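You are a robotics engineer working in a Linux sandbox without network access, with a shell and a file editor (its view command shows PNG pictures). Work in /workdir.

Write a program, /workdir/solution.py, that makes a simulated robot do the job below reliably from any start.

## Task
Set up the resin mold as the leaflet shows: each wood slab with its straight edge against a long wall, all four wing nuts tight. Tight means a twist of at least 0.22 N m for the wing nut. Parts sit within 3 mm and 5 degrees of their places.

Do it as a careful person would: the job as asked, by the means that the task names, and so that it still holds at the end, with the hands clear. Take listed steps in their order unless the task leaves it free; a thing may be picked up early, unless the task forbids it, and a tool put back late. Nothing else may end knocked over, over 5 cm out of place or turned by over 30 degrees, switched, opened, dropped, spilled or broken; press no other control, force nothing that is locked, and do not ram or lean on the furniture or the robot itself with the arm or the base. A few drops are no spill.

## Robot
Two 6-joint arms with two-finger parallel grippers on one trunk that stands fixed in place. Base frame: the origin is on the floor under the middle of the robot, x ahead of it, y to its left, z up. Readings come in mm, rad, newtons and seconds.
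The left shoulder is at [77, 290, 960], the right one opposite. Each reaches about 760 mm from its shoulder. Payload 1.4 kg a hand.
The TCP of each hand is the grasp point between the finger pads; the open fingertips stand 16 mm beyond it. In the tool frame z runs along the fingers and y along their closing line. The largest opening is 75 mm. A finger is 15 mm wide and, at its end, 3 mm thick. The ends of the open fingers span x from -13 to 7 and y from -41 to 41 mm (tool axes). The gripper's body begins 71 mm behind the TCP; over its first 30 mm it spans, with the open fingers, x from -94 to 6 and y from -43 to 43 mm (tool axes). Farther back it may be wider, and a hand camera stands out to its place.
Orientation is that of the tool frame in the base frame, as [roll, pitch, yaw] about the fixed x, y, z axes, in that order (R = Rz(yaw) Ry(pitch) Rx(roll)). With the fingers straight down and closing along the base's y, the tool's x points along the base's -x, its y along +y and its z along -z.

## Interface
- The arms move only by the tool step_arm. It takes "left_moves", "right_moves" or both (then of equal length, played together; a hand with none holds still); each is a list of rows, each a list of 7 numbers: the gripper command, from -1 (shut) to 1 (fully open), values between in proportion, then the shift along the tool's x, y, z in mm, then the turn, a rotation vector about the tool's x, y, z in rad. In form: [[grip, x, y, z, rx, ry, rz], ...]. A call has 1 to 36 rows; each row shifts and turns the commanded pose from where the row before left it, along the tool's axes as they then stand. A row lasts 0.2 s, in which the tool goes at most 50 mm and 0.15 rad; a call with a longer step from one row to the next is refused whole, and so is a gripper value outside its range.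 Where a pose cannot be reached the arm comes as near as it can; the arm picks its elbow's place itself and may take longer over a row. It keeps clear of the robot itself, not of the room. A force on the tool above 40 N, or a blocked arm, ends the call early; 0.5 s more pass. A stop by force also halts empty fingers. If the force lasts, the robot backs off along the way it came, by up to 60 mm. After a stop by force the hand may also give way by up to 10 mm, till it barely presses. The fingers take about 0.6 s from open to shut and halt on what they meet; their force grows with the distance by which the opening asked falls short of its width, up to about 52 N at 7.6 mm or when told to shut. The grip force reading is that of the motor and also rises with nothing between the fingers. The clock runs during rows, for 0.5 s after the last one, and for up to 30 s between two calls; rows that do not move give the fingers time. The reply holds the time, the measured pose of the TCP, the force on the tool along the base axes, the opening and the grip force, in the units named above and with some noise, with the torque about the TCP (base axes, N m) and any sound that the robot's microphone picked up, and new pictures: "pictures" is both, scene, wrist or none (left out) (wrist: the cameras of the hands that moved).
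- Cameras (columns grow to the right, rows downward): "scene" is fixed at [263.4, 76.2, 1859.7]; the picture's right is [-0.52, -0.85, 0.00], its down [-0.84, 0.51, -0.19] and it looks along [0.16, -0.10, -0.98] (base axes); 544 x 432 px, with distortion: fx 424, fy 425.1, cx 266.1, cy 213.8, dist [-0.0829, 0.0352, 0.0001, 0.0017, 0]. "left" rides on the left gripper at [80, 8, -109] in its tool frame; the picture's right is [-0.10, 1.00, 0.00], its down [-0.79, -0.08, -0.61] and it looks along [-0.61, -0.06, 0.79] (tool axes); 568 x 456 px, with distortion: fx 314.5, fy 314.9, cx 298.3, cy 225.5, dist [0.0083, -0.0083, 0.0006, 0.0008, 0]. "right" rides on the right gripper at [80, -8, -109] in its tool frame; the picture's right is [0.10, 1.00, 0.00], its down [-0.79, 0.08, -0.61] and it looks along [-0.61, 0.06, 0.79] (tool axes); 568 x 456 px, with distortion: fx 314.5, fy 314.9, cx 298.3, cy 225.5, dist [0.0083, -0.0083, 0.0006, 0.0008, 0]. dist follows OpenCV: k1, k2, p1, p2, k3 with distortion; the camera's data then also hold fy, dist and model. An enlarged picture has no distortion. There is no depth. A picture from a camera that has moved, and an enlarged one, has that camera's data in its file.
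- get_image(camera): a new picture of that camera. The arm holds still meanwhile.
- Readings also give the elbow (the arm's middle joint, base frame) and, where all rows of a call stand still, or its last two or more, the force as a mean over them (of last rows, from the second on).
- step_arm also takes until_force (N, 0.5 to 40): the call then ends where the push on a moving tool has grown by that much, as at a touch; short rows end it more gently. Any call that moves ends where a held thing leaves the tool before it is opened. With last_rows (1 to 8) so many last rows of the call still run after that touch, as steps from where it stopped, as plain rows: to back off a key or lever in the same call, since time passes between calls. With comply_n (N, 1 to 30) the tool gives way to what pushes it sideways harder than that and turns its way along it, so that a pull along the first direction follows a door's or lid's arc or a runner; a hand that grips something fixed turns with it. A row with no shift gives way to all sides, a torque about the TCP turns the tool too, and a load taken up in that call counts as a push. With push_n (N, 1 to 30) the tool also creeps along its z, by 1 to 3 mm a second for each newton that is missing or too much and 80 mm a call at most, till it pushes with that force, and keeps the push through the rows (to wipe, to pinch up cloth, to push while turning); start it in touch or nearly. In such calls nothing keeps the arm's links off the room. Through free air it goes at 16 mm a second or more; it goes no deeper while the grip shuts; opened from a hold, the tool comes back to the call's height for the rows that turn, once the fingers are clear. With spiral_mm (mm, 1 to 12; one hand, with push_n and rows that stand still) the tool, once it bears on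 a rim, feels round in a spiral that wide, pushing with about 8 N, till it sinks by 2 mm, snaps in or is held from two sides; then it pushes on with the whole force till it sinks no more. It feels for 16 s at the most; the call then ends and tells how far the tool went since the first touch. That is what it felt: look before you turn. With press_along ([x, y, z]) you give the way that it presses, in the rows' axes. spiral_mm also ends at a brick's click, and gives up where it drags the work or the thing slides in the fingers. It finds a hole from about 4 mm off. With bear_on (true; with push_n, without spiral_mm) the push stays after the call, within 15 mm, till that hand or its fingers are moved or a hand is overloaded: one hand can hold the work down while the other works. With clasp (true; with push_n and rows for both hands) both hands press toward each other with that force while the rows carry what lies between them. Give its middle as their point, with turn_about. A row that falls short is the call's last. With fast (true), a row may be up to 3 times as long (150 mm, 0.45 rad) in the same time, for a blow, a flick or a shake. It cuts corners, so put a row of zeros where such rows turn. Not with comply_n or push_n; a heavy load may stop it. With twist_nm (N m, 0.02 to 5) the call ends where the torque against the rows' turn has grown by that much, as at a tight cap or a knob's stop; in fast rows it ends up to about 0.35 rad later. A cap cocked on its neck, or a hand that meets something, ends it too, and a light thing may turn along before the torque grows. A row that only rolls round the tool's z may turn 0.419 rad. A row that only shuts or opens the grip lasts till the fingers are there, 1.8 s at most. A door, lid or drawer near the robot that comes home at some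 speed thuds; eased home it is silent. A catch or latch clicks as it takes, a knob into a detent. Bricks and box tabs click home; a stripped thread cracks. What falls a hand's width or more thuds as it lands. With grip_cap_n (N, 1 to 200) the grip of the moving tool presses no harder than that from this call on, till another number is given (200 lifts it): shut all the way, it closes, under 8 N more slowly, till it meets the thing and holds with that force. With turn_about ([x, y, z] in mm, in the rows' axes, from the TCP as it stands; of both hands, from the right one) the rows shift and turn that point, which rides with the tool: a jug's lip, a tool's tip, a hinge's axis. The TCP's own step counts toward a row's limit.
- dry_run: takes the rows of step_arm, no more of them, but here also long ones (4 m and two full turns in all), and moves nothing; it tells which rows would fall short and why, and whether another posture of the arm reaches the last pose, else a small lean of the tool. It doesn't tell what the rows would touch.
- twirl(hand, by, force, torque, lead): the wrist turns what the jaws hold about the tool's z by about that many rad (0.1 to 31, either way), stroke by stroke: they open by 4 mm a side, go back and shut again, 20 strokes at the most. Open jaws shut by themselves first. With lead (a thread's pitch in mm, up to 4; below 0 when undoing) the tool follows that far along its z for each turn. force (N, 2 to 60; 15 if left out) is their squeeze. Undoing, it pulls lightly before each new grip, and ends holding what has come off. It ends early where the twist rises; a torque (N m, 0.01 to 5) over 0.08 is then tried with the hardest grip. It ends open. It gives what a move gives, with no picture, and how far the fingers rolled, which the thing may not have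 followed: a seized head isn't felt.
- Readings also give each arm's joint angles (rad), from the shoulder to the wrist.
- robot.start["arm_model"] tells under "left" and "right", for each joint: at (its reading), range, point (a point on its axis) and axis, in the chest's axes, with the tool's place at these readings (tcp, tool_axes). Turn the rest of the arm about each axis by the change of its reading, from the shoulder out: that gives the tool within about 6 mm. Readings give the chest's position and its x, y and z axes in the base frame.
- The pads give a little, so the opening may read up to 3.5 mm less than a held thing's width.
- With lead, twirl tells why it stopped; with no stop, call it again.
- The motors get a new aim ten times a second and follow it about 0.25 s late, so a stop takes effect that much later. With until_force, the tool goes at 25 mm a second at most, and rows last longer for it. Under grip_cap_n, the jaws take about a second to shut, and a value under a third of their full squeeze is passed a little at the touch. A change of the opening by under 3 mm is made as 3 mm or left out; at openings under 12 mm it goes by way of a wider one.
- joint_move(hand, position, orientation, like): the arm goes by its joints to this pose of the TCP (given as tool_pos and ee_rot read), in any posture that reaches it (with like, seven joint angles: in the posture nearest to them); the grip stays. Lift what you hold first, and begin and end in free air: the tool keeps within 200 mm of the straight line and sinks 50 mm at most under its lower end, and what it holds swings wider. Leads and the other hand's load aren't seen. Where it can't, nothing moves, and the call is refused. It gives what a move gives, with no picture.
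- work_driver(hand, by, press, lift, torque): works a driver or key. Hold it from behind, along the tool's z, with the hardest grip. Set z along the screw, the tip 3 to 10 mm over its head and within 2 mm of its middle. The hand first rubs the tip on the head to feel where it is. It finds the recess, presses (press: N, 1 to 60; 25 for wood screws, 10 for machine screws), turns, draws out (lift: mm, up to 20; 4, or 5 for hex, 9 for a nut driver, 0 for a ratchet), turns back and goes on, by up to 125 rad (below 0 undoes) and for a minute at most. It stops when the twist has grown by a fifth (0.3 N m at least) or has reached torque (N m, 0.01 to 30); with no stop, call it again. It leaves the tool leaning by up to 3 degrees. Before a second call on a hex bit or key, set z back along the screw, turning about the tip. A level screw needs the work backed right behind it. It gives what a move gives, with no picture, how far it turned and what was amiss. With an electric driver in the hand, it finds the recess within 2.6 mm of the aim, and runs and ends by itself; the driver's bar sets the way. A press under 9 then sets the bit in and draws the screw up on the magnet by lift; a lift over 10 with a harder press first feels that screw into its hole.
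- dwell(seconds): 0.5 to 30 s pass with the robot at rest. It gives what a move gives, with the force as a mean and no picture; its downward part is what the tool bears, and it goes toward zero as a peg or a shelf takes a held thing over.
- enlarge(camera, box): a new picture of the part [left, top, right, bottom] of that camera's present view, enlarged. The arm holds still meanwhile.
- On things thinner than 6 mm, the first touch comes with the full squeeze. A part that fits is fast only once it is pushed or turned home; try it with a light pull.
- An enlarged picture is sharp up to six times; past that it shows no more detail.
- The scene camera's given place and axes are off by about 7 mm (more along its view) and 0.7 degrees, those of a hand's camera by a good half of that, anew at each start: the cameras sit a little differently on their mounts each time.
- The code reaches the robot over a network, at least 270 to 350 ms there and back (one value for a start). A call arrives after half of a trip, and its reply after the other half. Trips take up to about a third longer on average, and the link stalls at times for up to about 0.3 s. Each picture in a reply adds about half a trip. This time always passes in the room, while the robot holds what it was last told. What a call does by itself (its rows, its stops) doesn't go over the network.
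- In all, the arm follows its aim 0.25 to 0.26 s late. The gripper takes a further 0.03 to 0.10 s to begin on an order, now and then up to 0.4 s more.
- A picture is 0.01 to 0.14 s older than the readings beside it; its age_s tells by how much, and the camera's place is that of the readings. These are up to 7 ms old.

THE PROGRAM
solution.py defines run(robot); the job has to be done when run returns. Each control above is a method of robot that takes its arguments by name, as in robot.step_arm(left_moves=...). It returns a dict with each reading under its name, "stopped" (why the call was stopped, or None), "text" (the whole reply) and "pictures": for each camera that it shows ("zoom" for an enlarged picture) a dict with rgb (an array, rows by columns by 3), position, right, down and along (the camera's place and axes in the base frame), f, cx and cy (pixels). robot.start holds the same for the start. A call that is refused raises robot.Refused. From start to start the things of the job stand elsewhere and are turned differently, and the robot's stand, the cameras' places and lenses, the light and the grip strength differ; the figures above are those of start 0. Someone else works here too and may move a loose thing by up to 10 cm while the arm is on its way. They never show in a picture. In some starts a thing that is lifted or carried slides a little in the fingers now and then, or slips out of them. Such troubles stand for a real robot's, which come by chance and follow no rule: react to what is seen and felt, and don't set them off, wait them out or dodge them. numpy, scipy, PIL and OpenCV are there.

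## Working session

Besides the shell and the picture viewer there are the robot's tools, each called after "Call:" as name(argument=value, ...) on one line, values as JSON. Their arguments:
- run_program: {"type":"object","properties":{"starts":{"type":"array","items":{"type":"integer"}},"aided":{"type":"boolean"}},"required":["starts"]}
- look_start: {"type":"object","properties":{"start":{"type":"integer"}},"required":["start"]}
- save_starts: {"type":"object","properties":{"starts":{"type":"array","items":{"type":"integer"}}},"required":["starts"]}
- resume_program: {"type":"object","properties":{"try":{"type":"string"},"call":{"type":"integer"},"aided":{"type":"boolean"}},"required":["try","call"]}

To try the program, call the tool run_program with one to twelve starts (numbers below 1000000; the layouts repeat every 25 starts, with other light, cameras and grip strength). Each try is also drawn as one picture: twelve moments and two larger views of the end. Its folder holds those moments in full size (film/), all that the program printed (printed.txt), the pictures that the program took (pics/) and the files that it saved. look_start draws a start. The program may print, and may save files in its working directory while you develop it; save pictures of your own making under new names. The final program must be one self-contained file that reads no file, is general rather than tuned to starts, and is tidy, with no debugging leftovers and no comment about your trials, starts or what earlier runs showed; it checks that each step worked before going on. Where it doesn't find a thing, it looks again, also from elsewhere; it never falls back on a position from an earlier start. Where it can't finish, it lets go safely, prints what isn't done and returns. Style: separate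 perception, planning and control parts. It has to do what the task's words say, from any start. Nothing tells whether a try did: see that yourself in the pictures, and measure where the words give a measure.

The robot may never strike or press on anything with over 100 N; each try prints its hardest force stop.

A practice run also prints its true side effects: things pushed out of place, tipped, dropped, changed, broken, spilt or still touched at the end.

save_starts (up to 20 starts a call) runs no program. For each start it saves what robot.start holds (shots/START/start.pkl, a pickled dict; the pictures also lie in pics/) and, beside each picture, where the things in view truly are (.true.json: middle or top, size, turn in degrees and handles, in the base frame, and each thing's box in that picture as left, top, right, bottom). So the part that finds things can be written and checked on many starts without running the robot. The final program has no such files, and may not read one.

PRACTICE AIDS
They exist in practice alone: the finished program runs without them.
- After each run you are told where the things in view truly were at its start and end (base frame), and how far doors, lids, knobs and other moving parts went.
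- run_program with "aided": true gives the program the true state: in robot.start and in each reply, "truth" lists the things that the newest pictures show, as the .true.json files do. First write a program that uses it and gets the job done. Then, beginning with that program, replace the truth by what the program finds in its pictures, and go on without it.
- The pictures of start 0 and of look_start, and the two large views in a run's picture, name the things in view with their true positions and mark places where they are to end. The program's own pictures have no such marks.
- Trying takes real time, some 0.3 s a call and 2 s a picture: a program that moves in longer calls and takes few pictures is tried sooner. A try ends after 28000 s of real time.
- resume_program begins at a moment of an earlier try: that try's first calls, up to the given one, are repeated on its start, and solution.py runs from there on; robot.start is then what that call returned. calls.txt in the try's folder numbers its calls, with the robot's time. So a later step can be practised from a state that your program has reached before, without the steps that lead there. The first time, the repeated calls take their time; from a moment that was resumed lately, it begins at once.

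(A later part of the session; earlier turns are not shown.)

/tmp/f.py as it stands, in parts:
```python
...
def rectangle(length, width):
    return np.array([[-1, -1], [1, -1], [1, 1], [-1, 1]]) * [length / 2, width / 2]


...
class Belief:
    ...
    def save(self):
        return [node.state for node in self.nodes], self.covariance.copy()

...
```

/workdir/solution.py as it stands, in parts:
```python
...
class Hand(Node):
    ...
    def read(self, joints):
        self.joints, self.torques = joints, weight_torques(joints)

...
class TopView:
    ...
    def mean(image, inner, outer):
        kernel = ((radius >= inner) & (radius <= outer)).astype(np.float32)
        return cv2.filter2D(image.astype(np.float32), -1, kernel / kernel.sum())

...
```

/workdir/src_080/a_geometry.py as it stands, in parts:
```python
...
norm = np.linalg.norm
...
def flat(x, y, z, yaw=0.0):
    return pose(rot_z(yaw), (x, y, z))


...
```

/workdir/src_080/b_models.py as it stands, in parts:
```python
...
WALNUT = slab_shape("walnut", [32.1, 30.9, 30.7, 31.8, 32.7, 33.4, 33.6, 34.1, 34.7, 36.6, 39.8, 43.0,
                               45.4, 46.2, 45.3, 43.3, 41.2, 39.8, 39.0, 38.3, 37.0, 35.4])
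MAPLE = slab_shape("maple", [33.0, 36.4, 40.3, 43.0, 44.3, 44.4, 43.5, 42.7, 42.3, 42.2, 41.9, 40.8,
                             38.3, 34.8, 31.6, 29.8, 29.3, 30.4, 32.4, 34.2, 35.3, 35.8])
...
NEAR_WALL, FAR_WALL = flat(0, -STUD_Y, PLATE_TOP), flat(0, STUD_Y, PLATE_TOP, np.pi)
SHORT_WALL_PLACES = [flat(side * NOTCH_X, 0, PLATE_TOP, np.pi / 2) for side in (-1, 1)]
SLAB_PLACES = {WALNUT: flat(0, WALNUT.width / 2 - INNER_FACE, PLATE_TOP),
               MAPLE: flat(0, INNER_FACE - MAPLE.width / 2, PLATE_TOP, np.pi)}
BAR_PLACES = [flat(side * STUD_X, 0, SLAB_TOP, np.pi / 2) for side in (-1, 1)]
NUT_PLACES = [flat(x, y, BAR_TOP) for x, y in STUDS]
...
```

```bash
cd /workdir; cp dev/final_080.py solution.py; md5sum solution.py dev/final_080.py; ls runs | tail -3; grep -v "look l" runs/082_start327/log.txt | cut -c1-170 | head -230
```

```text
e73291755db2a6b0891ec6db753a5abf  solution.py
e73291755db2a6b0891ec6db753a5abf  dev/final_080.py
080_start328
080_start329
082_start327
  2 [{'name': 'long mold wall', 'centre': [340.0, 291.0, 768.0], 'size': [264.0, 22.0, 26.0], 'yaw': -90.0, 'tilt': 0, 'foot_top_z': [755.0, 781.0]}, {'name': 'short mold
  3    text: left hand out of reach, approached as far as the arm can: row 8 (row 8: joint 4 at its end (1 is at the shoulder); short by 5.0 mm and 0.0 rad)
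  5 [{'name': 'long mold wall', 'centre': [340.0, 291.0, 768.0], 'size': [264.0, 22.0, 26.0], 'yaw': -90.0, 'tilt': 0, 'foot_top_z': [755.0, 781.0]}, {'name': 'short mold
  5 [421. 291. 768.] -1.6
 10 survey lost []
 16 before [-0.2  0.1  0.   0.  -0.  -0. ]
 16 before [-0.3  1.5  0.  -0.   0.  -0. ]
 16 STEP checking the slabs
 17   inspected [ 0.3  9.4 -0.  -0.   0.  -2.2] 199.7 1.0
 17   inspected [-0.5  1.5 -0.  -0.   0.  -0. ] 90.8 1.0
 17 STEP easing a wing nut
 19   nut seen 1.5 296.7 1.0
 22   over [ 2.6  0.5  0.3  0.2 -0.3  0.3]
 23   lower [-1.9 -0.7  1.4 -0.2  0.2 -0.1]
 24     untwist 15.5 0.6 -4.0 16.2
 25     untwist 31.0 2.7 -50.0 16.0
 26     untwist 46.5 1.1 -14.0 15.8
 30   nut seen 1.3 289.6 0.9
 32   nut seen 1.4 312.4 0.9
 35   over [-0.9  0.2  0.4 -0.1  0.2  0.1]
 36   lower [-1.6 -0.3  1.7  0.   0.2  0. ]
 37     untwist 11.2 0.5 -1.0 16.8
 38     untwist 22.4 0.3 -1.0 16.8
 42   nut seen 1.4 280.4 0.9
 44   nut seen 1.4 308.7 0.9
 46   over [ 1.3 -0.1 -0.5 -0.  -0.3  0.1]
 47   lower [-0.4 -0.3  2.6  0.  -0.1 -0. ]
 48     untwist 15.7 -0.0 -3.0 16.7
 49     untwist 31.4 0.3 -1.0 16.8
 50     untwist 47.2 0.1 -6.0 16.8
 54   nut seen 1.6 281.2 0.9
 54 STEP easing a wing nut
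 56   nut seen 1.4 305.6 0.9
 58   over [-1.3 -0.6 -0.7  0.   0.3  0.1]
 59   lower [ 0.7  0.4  2.1 -0.  -0.4  0. ]
 60     untwist 15.4 0.7 -6.0 16.2
 61     untwist 30.8 3.1 -47.0 15.8
 62     untwist 46.2 1.1 -17.0 15.8
 66   nut seen 1.6 303.9 0.6
 68   nut seen 1.5 311.9 0.9
 70   over [ 0.1 -0.  -0.6 -0.2  0.2 -0.3]
 71   lower [ 0.6  0.   2.1  0.1 -0.5  0.3]
 72     untwist 11.1 0.6 -7.0 16.8
 73     untwist 22.2 0.7 -5.0 16.8
 77   nut seen 1.6 278.1 0.9
 79   nut seen 1.5 310.7 0.9
 82   over [-1.4  0.6 -0.1  0.1  0.4  0.3]
 83   lower [ 0.7  0.4  1.1 -0.1 -0.4 -0.2]
 84     untwist 16.0 -0.1 -4.0 16.8
 85     untwist 32.0 0.1 -8.0 16.8
 86     untwist 48.1 0.2 -1.0 16.7
 90   nut seen 1.4 282.6 0.9
 90 STEP easing a wing nut
 92   nut seen 0.7 303.9 1.0
 93   over [-1.1  0.1  1.2  0.2  0.3  0. ]
 94   lower [-2.1  0.3 -0.7  0.1  0.2 -0.1]
 95     untwist 15.4 0.7 -4.0 16.2
 96     untwist 30.7 2.9 -52.0 15.8
 97     untwist 46.1 1.1 -15.0 15.8
101   nut seen 1.2 291.4 0.9
103   nut seen 1.3 310.3 0.9
104   over [-1.1 -0.6  1.9 -0.2  0.4  0.2]
106   lower [-0.7  0.6  1.9  0.2 -0.2 -0.1]
107     untwist 11.1 0.5 -4.0 16.8
108     untwist 22.3 0.6 -3.0 16.8
112   nut seen 1.0 276.9 0.9
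114   nut seen 1.0 308.9 0.8
116   over [-0.6  0.3  0.7 -0.2  0.2  0.1]
117   lower [ 0.  -0.7  0.9  0.2  0.  -0.4]
118     untwist 16.0 0.3 -2.0 16.8
119     untwist 31.9 0.4 -8.0 16.8
120     untwist 47.9 0.0 -5.0 16.8
124   nut seen 1.3 281.0 0.9
124 STEP easing a wing nut
126   nut seen 0.6 303.5 0.9
128   over [ 0.7  0.5  2.2 -0.1 -0.5 -0.2]
130   lower [-1.5  0.8 -1.2  0.3  0.3  0.3]
131     untwist 16.2 0.7 -5.0 16.2
132     untwist 32.4 2.7 -49.0 15.8
133     untwist 48.6 1.4 -20.0 15.8
137   nut seen 1.2 288.8 0.9
139   nut seen 1.0 308.3 1.0
142   over [-1.3 -0.8  0.6 -0.2  0.  -0.1]
143   lower [-1.1  0.1 -0.5  0.1  0.2 -0.1]
144     untwist 11.2 1.2 -9.0 16.7
145     untwist 22.5 0.6 -8.0 16.8
149   nut seen 0.9 275.9 0.9
151   nut seen 1.1 306.8 0.9
154   over [ 0.8 -0.5 -1.3 -0.1 -0.   0.1]
155   lower [-1.7 -0.1 -1.4  0.1  0.4 -0. ]
156     untwist 15.2 0.0 -2.0 16.8
157     untwist 30.4 0.1 -4.0 16.8
158     untwist 45.6 0.1 -5.0 16.8
162   nut seen 1.1 278.7 0.9
162 STEP the walnut slab against its wall
165   over [ 1.1 -0.7 -0.1  0.  -0.4  0.1]
166   lower [-3.1 -0.2  0.9  0.   0.  -0. ]
167   nudge [ 0.7 -0.9  2.8 -0.2 -0.4  0.4]
169   nudged [ 0.3  0.  -0.   0.   0.   0.2] 50.4 1.0
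169 STEP a wing nut
171   nut seen 2.6 291.2 0.9
173   over [-0.7  0.9 -0.1 -0.1  0.2  0.1]
174   lower [-1.7 -0.5  0.4  0.2 -0.2  0.2]
175   stroke 2.3 -62.3 16.8 [-1.5  0.9  1.5] 17.0
177   nut seen 1.7 287.4 0.7
178    text: stopped in row 6 (left hand): the torque grew by the amount asked; the commanded pose is now the measured one
179     twist -5.2 50.0
180     twist -6.5 75.0
180   stroke 1.5 -52.4 16.0 [-0.3  1.2  1. ] 75.0
184   nut seen 2.0 274.4 0.6
184 STEP a wing nut
186   nut seen 2.9 289.2 0.9
188   over [-0.5 -0.7  0.3  0.   0.2  0.1]
189   lower [ 0.4  0.7  1.3 -0.1 -0.4 -0.1]
190   stroke 2.7 -62.8 16.8 [-1.4  0.3  1. ] 4.0
192   nut seen 2.0 291.4 0.7
193    text: stopped in row 6 (left hand): the torque grew by the amount asked; the commanded pose is now the measured one
194     twist -3.5 51.0
195     twist -4.7 77.0
195   stroke 1.8 -54.6 15.8 [0.4 0.4 0.5] 77.0
199   nut seen 2.7 292.9 1.0
199 MISHAP the nut is not down on its bar
204   nut seen 2.6 312.8 0.9
205   over [ 0.4  0.6 -0.7  0.1  0.6  0. ]
206   lower [ 0.4  0.6  0.2 -0.1 -0.2 -0.1]
207    text: stopped in row 4 (left hand): the torque grew by the amount asked; the commanded pose is now the measured one
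208     twist -5.9 96.0
208   stroke 2.5 -29.2 16.0 [-1.5  0.   0.9] 96.0
212   nut seen 2.8 294.3 1.0
212 MISHAP the nut is not down on its bar
```

View /workdir/runs/082_start327/film.png

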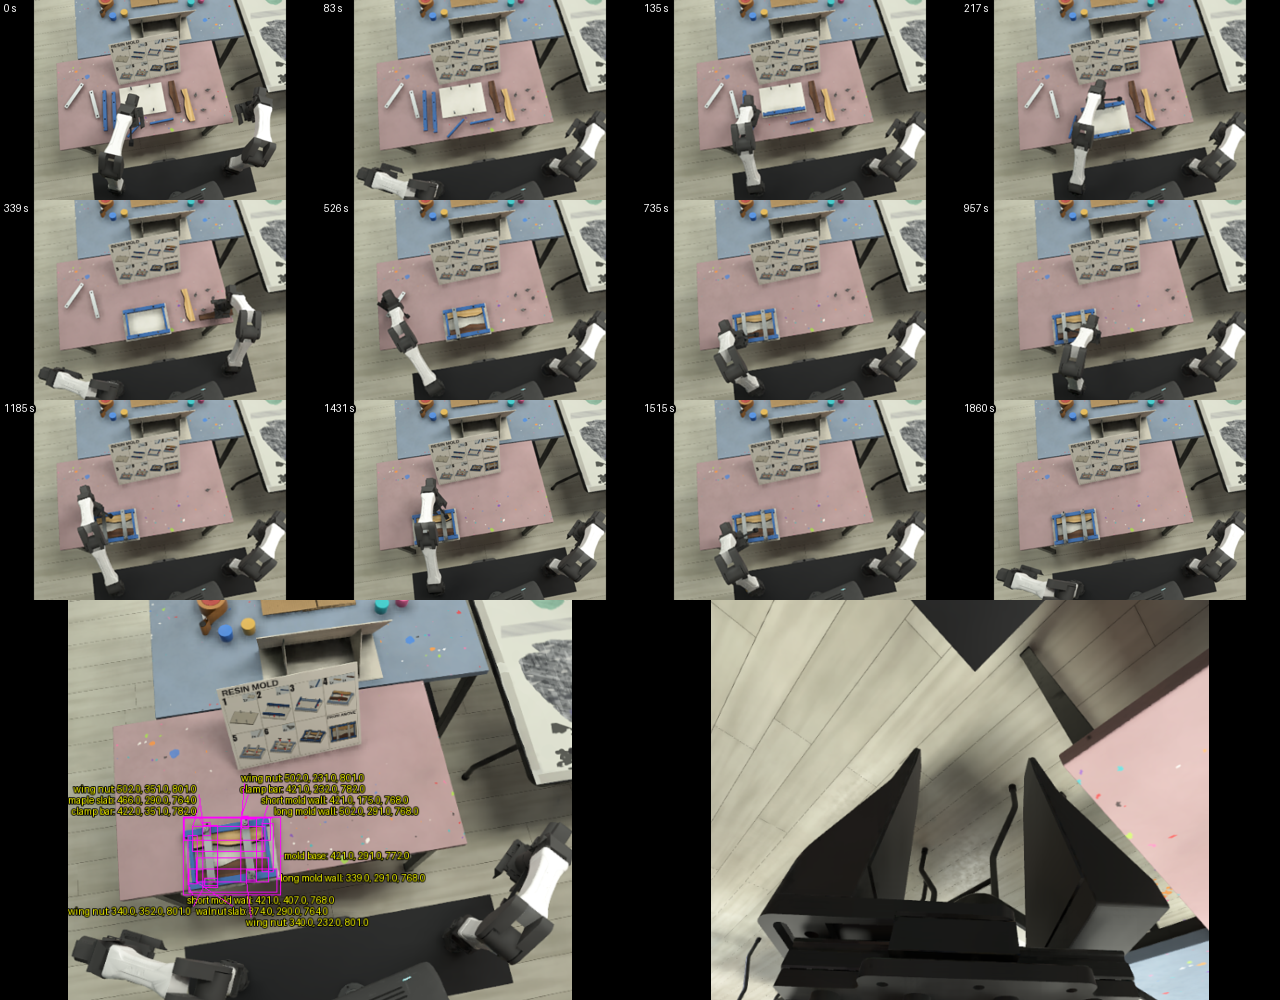

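```bash
cd /workdir; python - <<'E'
from PIL import Image, ImageDraw
S=[318,319,320,321,322,323,324,325,326,327,328,329]
for k in range(3):
    im=Image.new('RGB',(2*1000,2*700))
    for i,s in enumerate(S[4*k:4*k+4]):
        p=Image.open(f'runs/080_start{s}/film.png').convert('RGB').crop((68,640,572,993)).resize((1000,700),Image.LANCZOS)
        d=ImageDraw.Draw(p);d.rectangle((0,0,60,20),fill=0);d.text((4,4),str(s),fill=(255,255,255))
        im.paste(p,(1000*(i%2),700*(i//2)))
    im.save(f'/tmp/end{k}.png')
E
cat dev/score.py; wc -c runs/080_start3*/printed.txt
```

```text
"""Measures end poses (pasted from the run report) against the nominal places."""
import re,sys,numpy as np
exec(open('/workdir/src/a_geometry.py').read());exec(open('/workdir/src/b_models.py').read())
for line in open(sys.argv[1]):
    s,rest=line.split(':',1);T={}
    for item in rest.strip().split(';'):
        n,*v=item.split();T.setdefault(n,[]).append(np.array(v,float))
    W=sorted(T['L'],key=lambda v:v[0]);N=np.array(T['N'])
    c=N[:,:2].mean(0) if len(N)==4 else (W[0][:2]+W[1][:2])/2
    if len(N)==4:
        near,far=np.sort(N[:,0])[1],None;A=N[np.argsort(N[:,0])];d=A[2:,:2].mean(0)-A[:2,:2].mean(0)
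    else: d=W[1][:2]-W[0][:2]
    yaw=np.arctan2(d[1],d[0])-np.pi/2;B=flat(*c,0,yaw);out={}
    for n,places,per,off in (('L',[NEAR_WALL,FAR_WALL],2*np.pi,0),('S',SHORT_WALL_PLACES,np.pi,90),('W',[SLAB_PLACES[WALNUT]],2*np.pi,0),('M',[SLAB_PLACES[MAPLE]],2*np.pi,0),('B',BAR_PLACES,np.pi,90),('N',NUT_PLACES,None,0)):
        for v in T[n]:
            P=min((B@p for p in places),key=lambda P:norm(P[:2,3]-v[:2]));e=norm(P[:2,3]-v[:2])
            a=0 if per is None else abs(np.degrees(wrap(rad(v[3]+off)-yaw_of(P),per)))
            out[n]=np.maximum(out.get(n,0),[e,a])
    print(s,' '.join('%s %.1fmm %.1f°'%(n,*v) for n,v in out.items()),'nuts',len(N),'z',{n:sorted({int(v[2]) for v in T[n]}) for n in T})
0 runs/080_start318/printed.txt
0 runs/080_start319/printed.txt
0 runs/080_start320/printed.txt
0 runs/080_start321/printed.txt
0 runs/080_start322/printed.txt
0 runs/080_start323/printed.txt
0 runs/080_start324/printed.txt
0 runs/080_start325/printed.txt
0 runs/080_start326/printed.txt
0 runs/080_start327/printed.txt
0 runs/080_start328/printed.txt
0 runs/080_start329/printed.txt
0 total
```

View /tmp/end0.png

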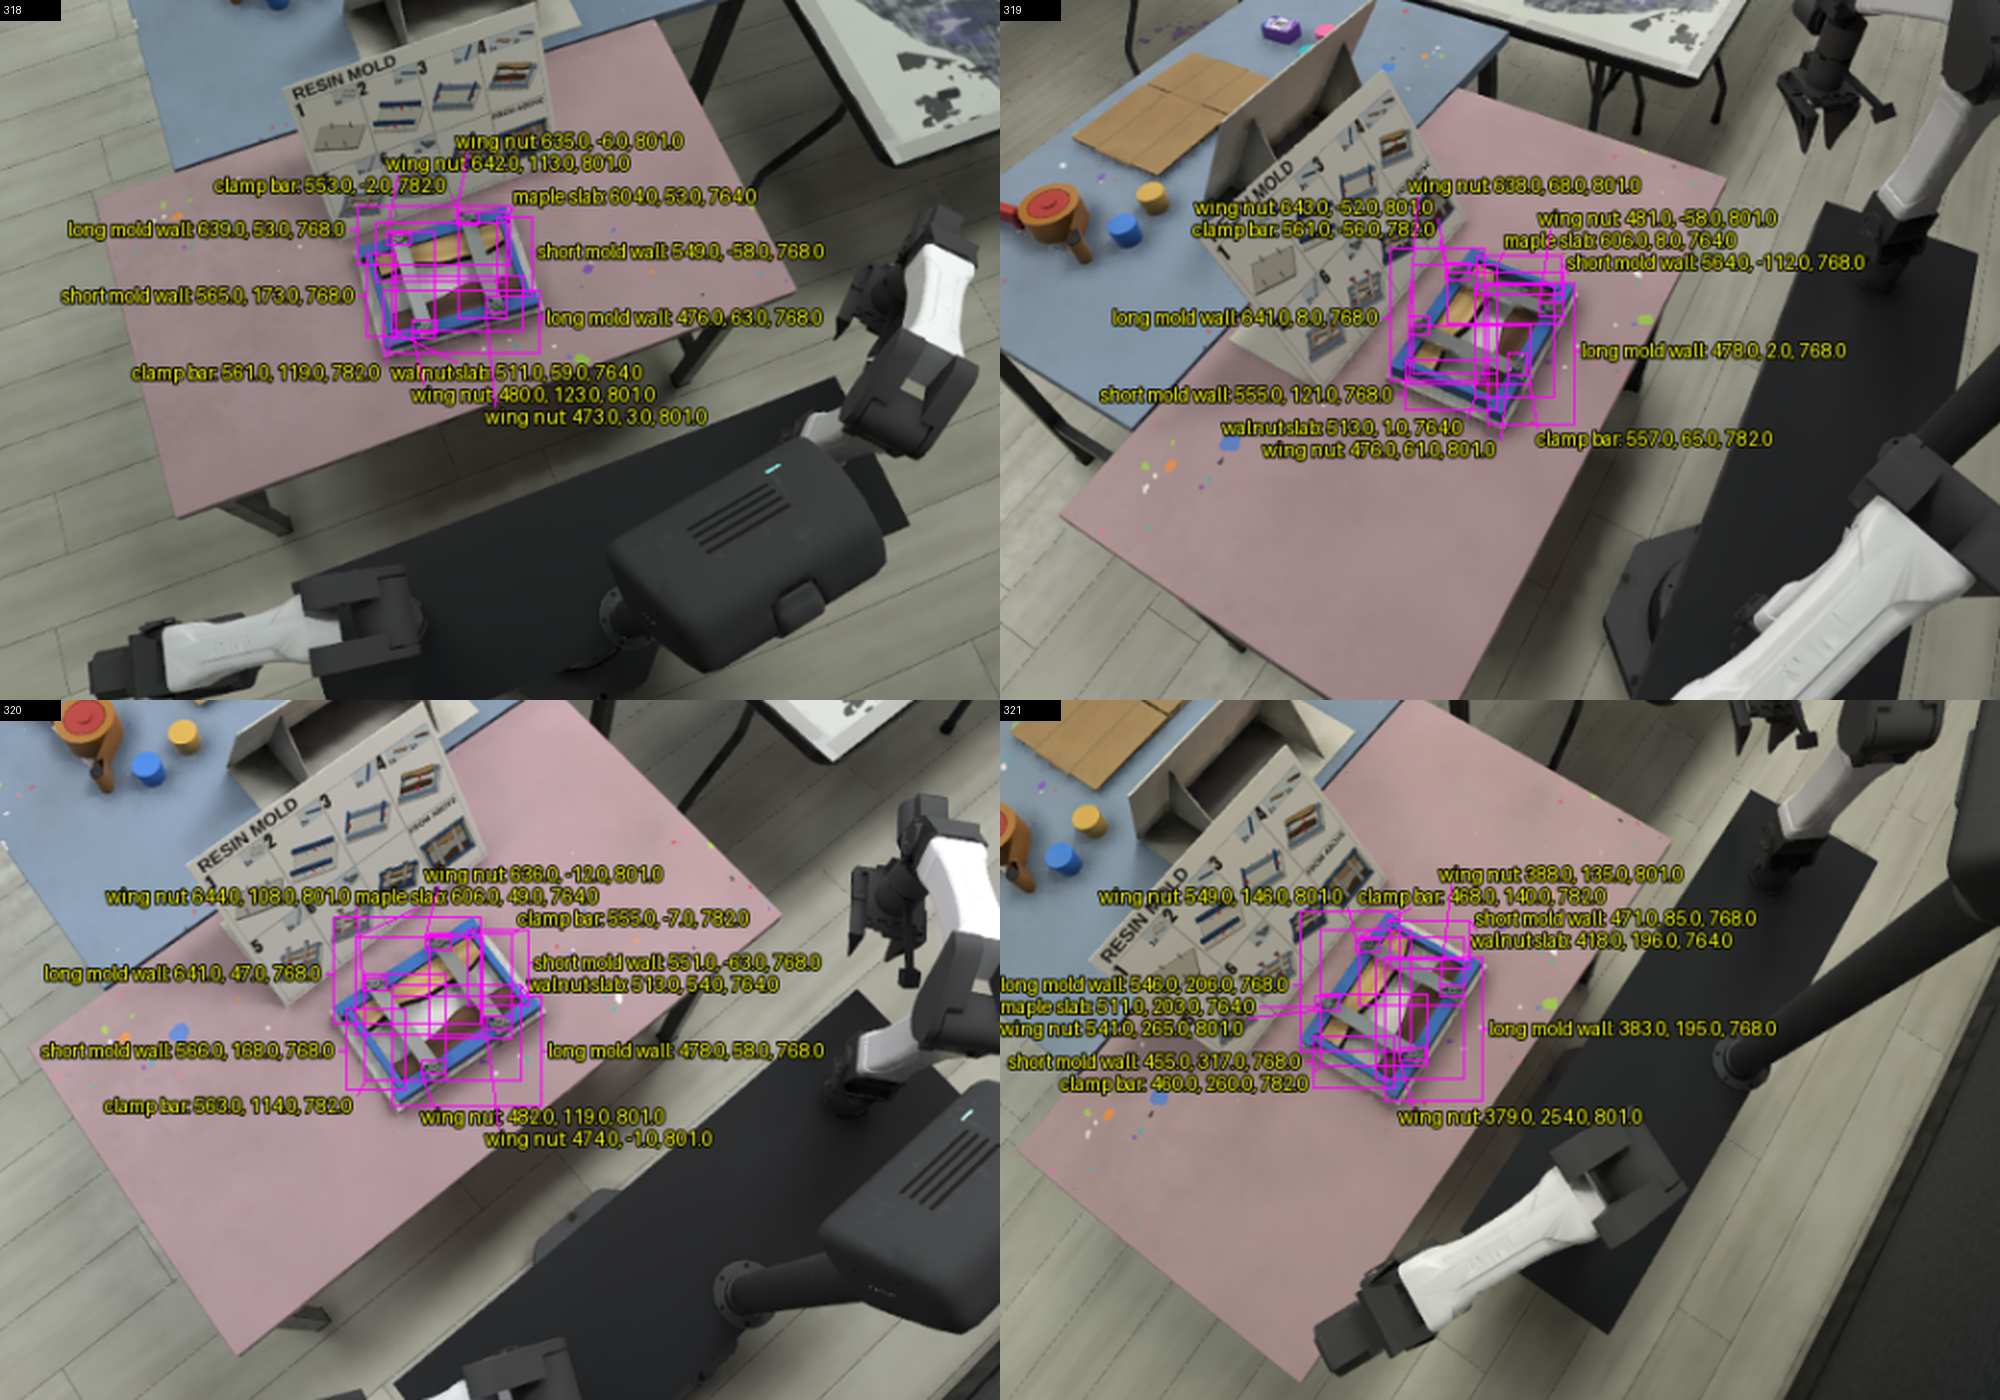

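View /tmp/end1.png

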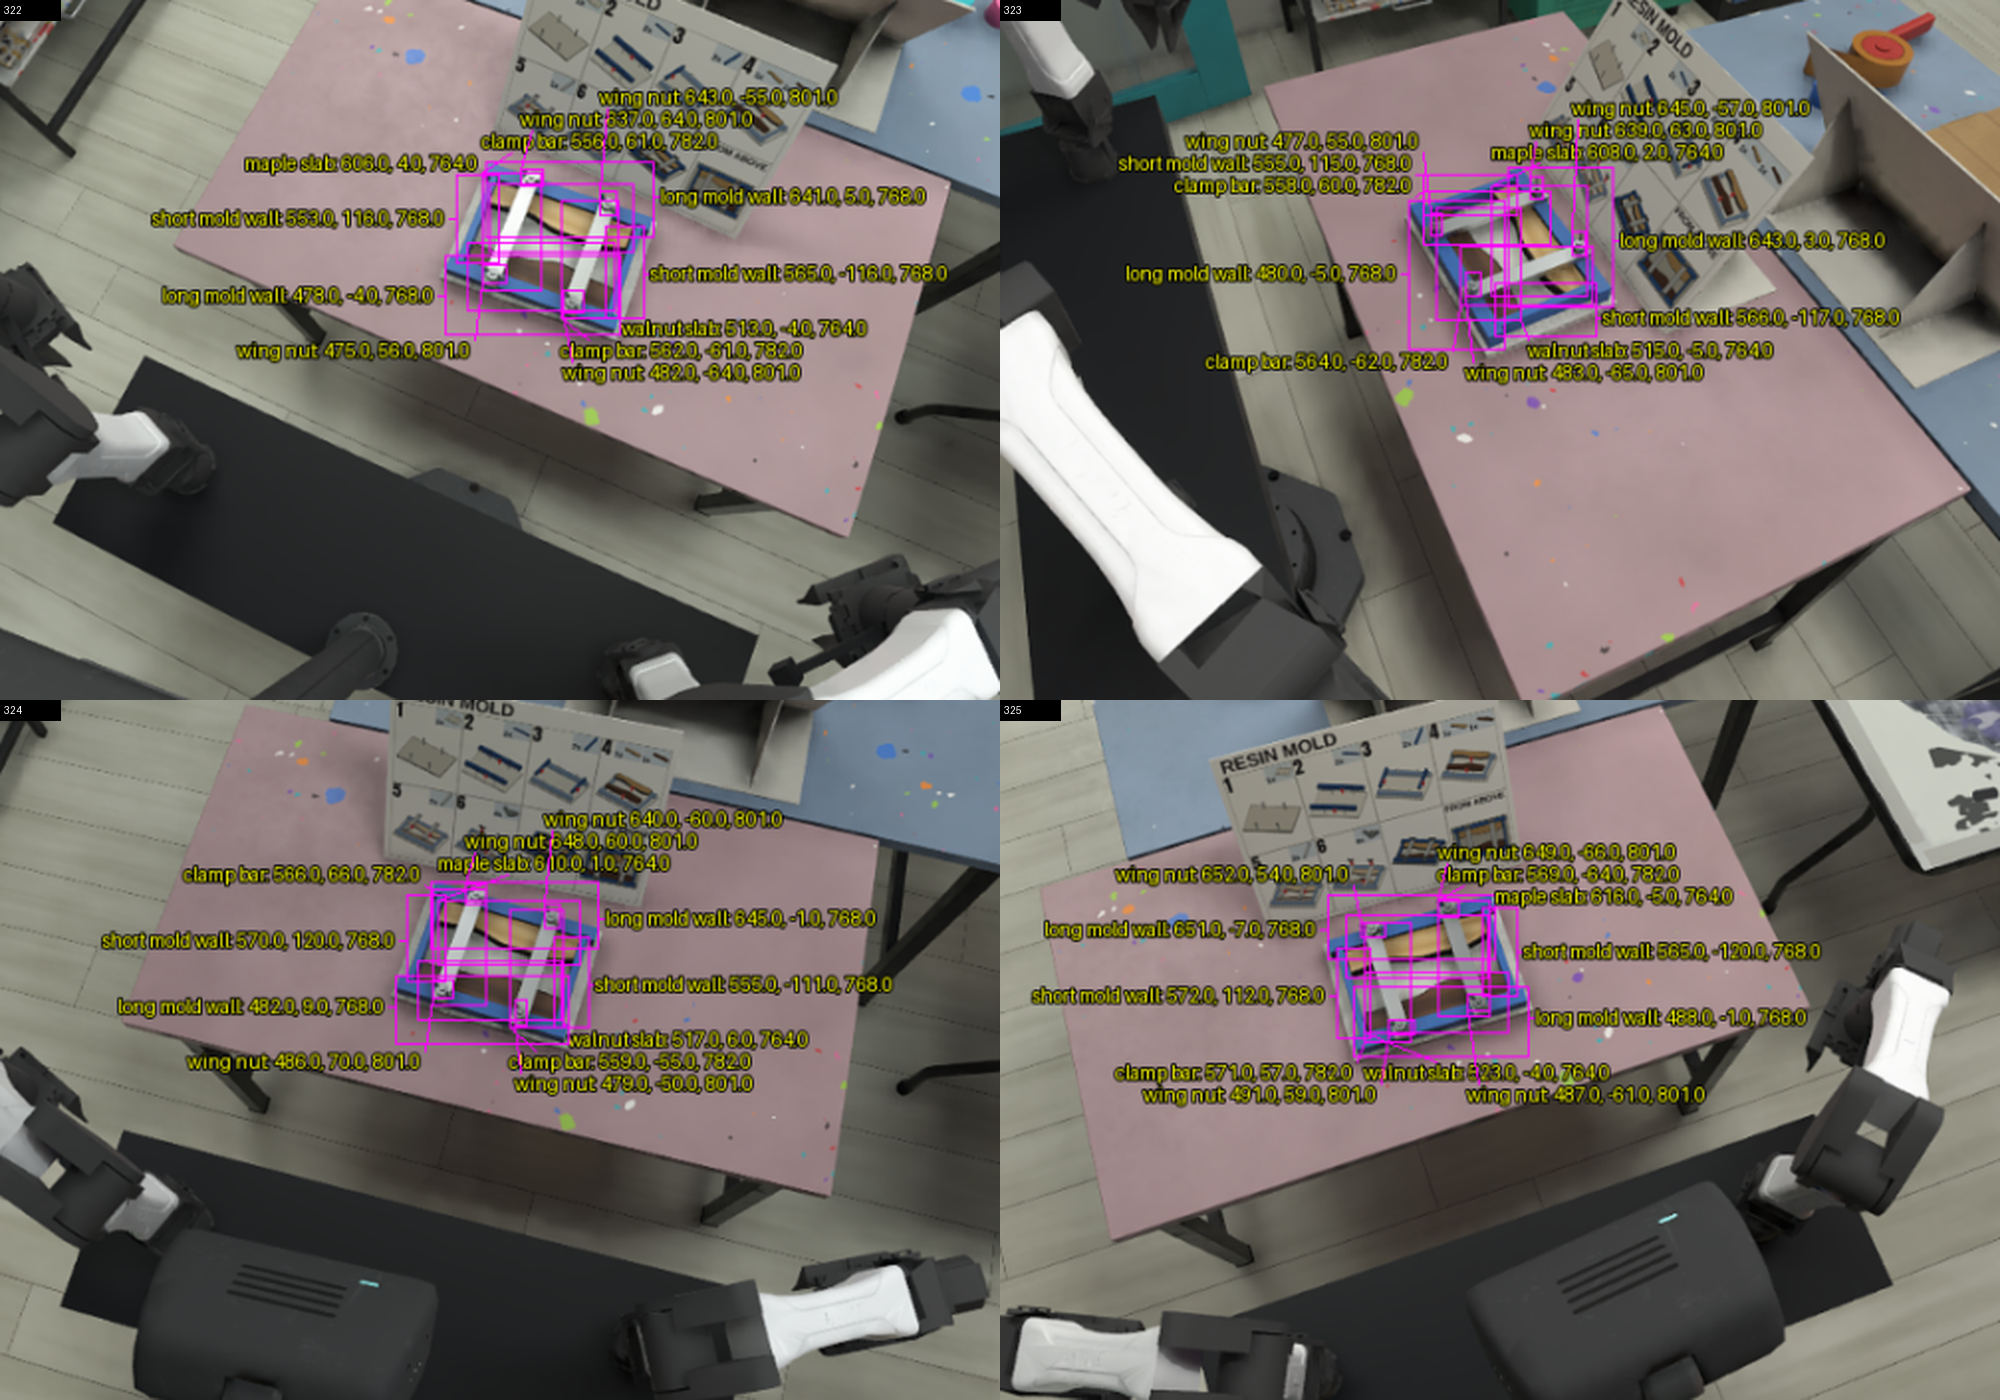

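View /tmp/end2.png

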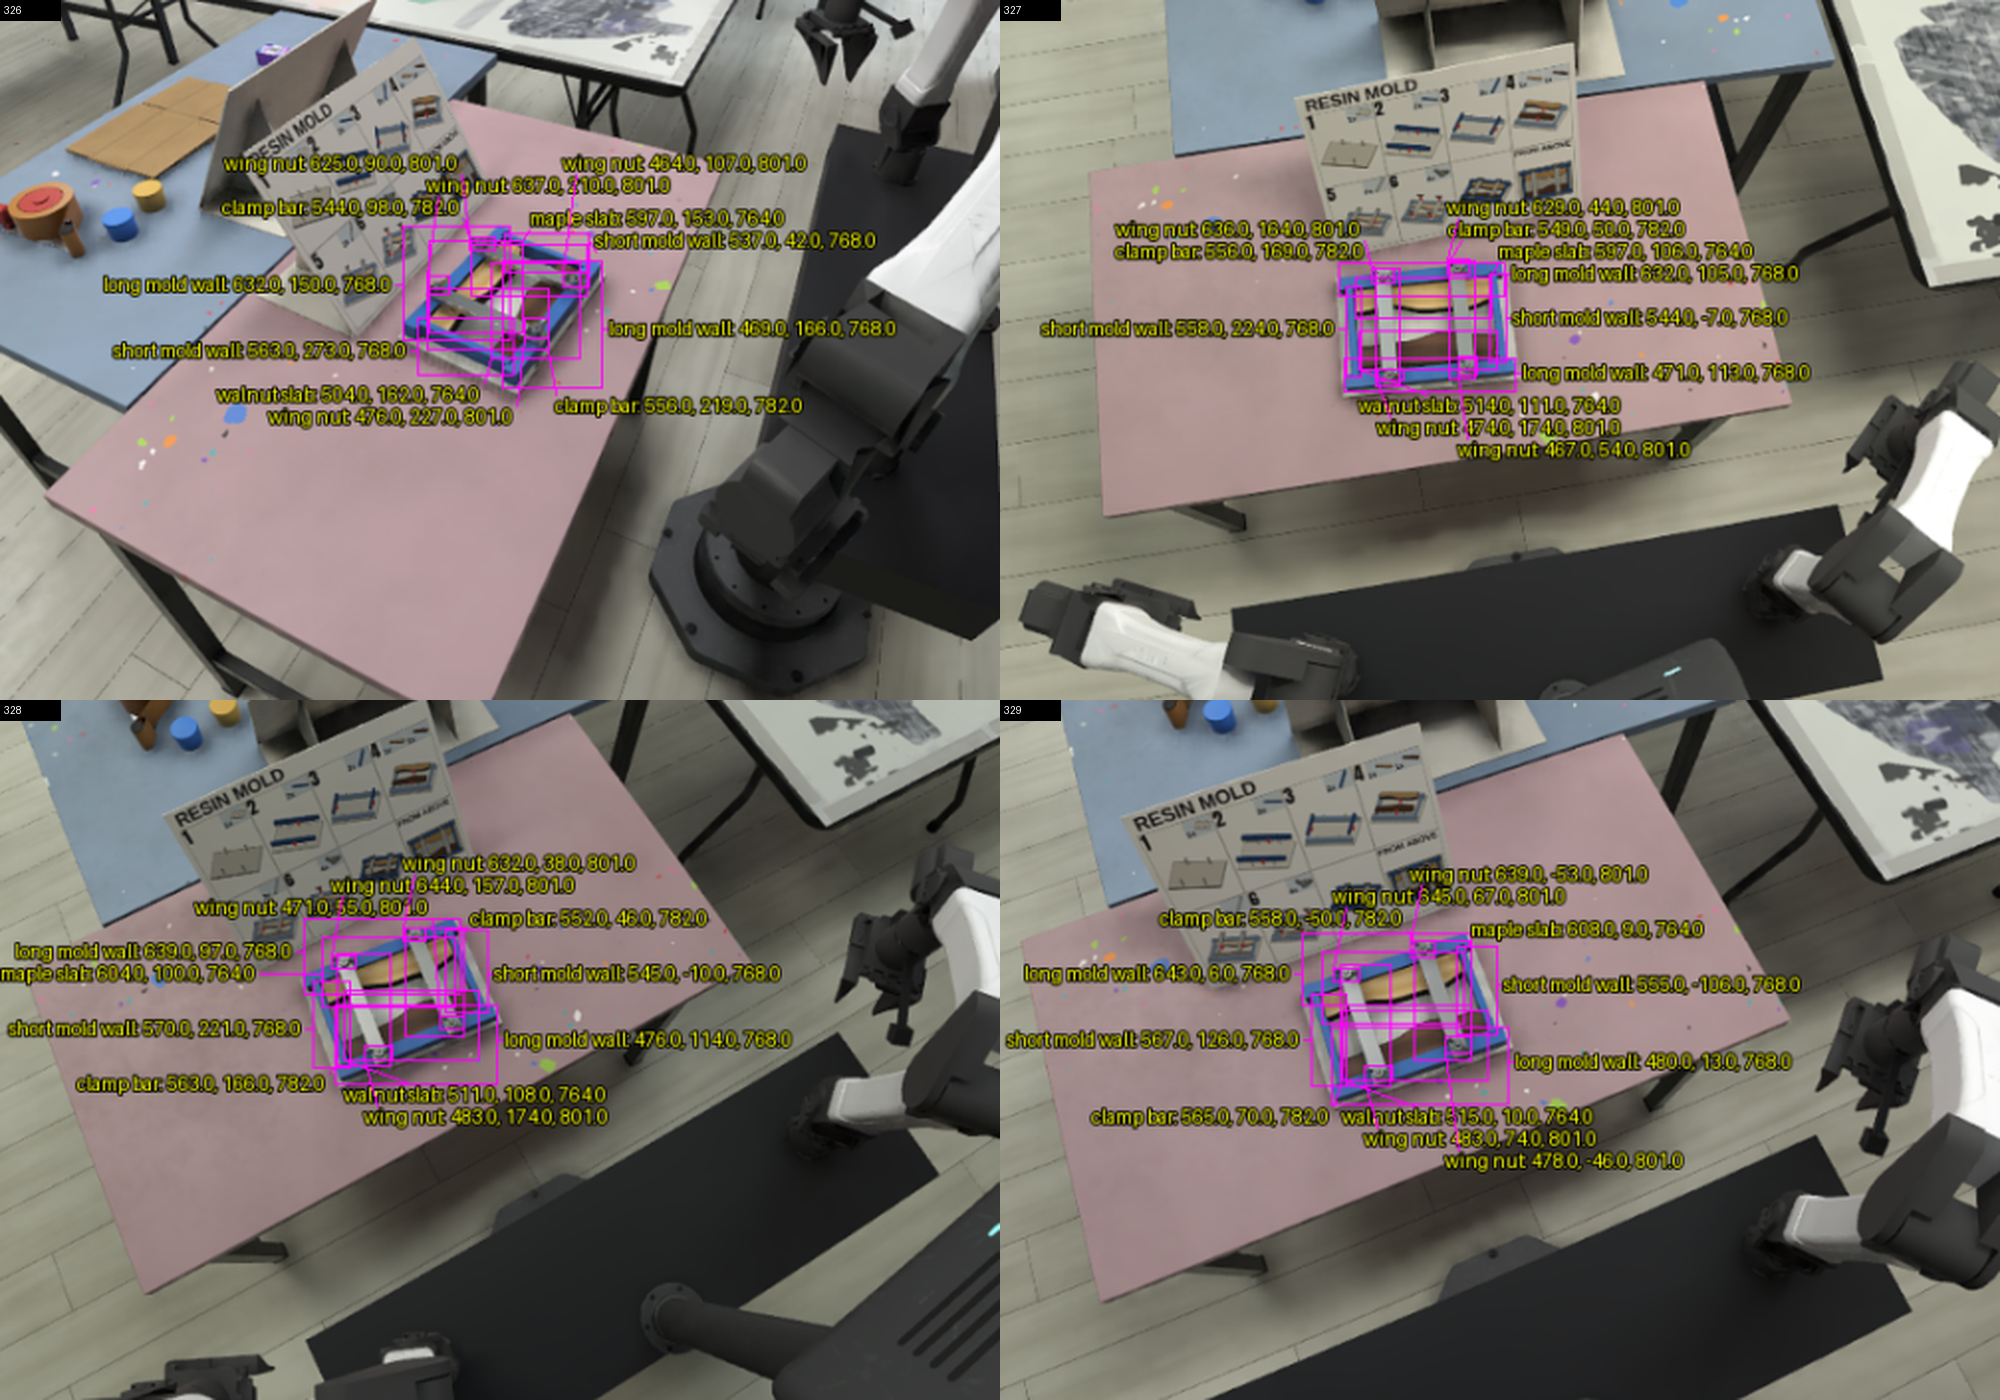

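```bash
cd /workdir; cat > /tmp/sc.py <<'E'
import numpy as np
exec(open('/workdir/src/a_geometry.py').read());exec(open('/workdir/src/b_models.py').read())
# L L S S W M B B N N N N
D={318:"639 53 476 63 565 173 549 -58 511 59 604 53 553 -2 561 119 635 -6 642 113 480 123 473 3",
319:"641 8 478 2 555 121 564 -112 513 1 606 8 561 -56 557 65 643 -52 638 68 481 -58 476 61",
320:"641 47 478 58 566 168 551 -63 513 54 606 49 555 -7 563 114 644 108 636 -12 482 119 474 -1",
321:"546 206 383 195 455 317 471 85 418 196 511 203 468 140 460 260 549 146 541 265 388 135 379 254",
322:"641 5 478 -4 553 116 565 -116 513 -4 606 4 556 61 562 -61 643 -55 637 64 475 56 482 -64",
323:"643 3 480 -5 555 115 566 -117 515 -5 608 2 558 60 564 -62 645 -57 639 63 477 55 483 -65",
324:"645 -1 482 9 570 120 555 -111 517 6 610 1 566 66 559 -55 640 -60 648 60 486 70 479 -50",
325:"651 -7 488 -1 572 112 565 -120 523 -4 616 -5 569 -64 571 57 649 -66 652 54 491 59 487 -61",
326:"632 150 469 166 563 273 537 42 504 162 597 153 544 98 556 219 625 90 637 210 464 107 476 227",
327:"632 105 471 113 558 224 544 -7 514 111 597 106 549 50 556 169 636 164 629 44 474 174 467 54",
328:"639 97 476 114 570 221 545 -10 511 108 604 100 552 46 563 166 632 38 644 157 471 55 483 174",
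329:"643 6 480 13 567 126 555 -106 515 10 608 9 558 -50 565 70 639 -53 645 67 483 74 478 -46"}
for s,t in D.items():
    P=np.array(t.split(),float).reshape(-1,2);N=P[8:];A=N[np.argsort(N[:,0])];d=A[2:].mean(0)-A[:2].mean(0)
    B=flat(*N.mean(0),0,np.arctan2(d[1],d[0])-np.pi/2)
    G=dict(L=(P[:2],[NEAR_WALL,FAR_WALL]),S=(P[2:4],SHORT_WALL_PLACES),W=(P[4:5],[SLAB_PLACES[WALNUT]]),M=(P[5:6],[SLAB_PLACES[MAPLE]]),B=(P[6:8],BAR_PLACES),N=(N,NUT_PLACES))
    print(s,*['%s %.1f'%(k,max(min(norm((B@p)[:2,3]-v) for p in pl) for v in V)) for k,(V,pl) in G.items()])
E
python /tmp/sc.py; cmp solution.py runs/080_start329/solution.py && echo "solution.py is the build run in 080"; grep -nE "open\(|log\(|checkpoint|pickle|truth" solution.py
```

```text
318 L 0.8 S 1.8 W 2.0 M 2.5 B 1.0 N 0.4
319 L 0.8 S 0.9 W 2.0 M 1.4 B 1.2 N 0.5
320 L 1.6 S 1.5 W 2.6 M 1.3 B 0.6 N 0.3
321 L 1.1 S 1.9 W 0.9 M 0.2 B 0.4 N 0.6
322 L 1.0 S 0.5 W 1.9 M 1.3 B 1.4 N 0.5
323 L 1.1 S 0.7 W 1.7 M 0.7 B 1.1 N 0.2
324 L 1.3 S 1.1 W 1.9 M 1.1 B 1.5 N 0.4
325 L 1.0 S 1.4 W 2.1 M 0.6 B 1.2 N 0.6
326 L 1.4 S 1.7 W 1.5 M 0.6 B 1.2 N 0.5
327 L 1.0 S 1.0 W 8.5 M 1.3 B 1.5 N 0.4
328 L 1.1 S 0.7 W 2.9 M 1.1 B 0.9 N 0.4
329 L 1.3 S 1.4 W 2.5 M 0.5 B 1.2 N 0.6
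solution.py is the build run in 080
760:    red, green, blue = np.moveaxis(np.log(rgb + 12.0), -1, 0)
```

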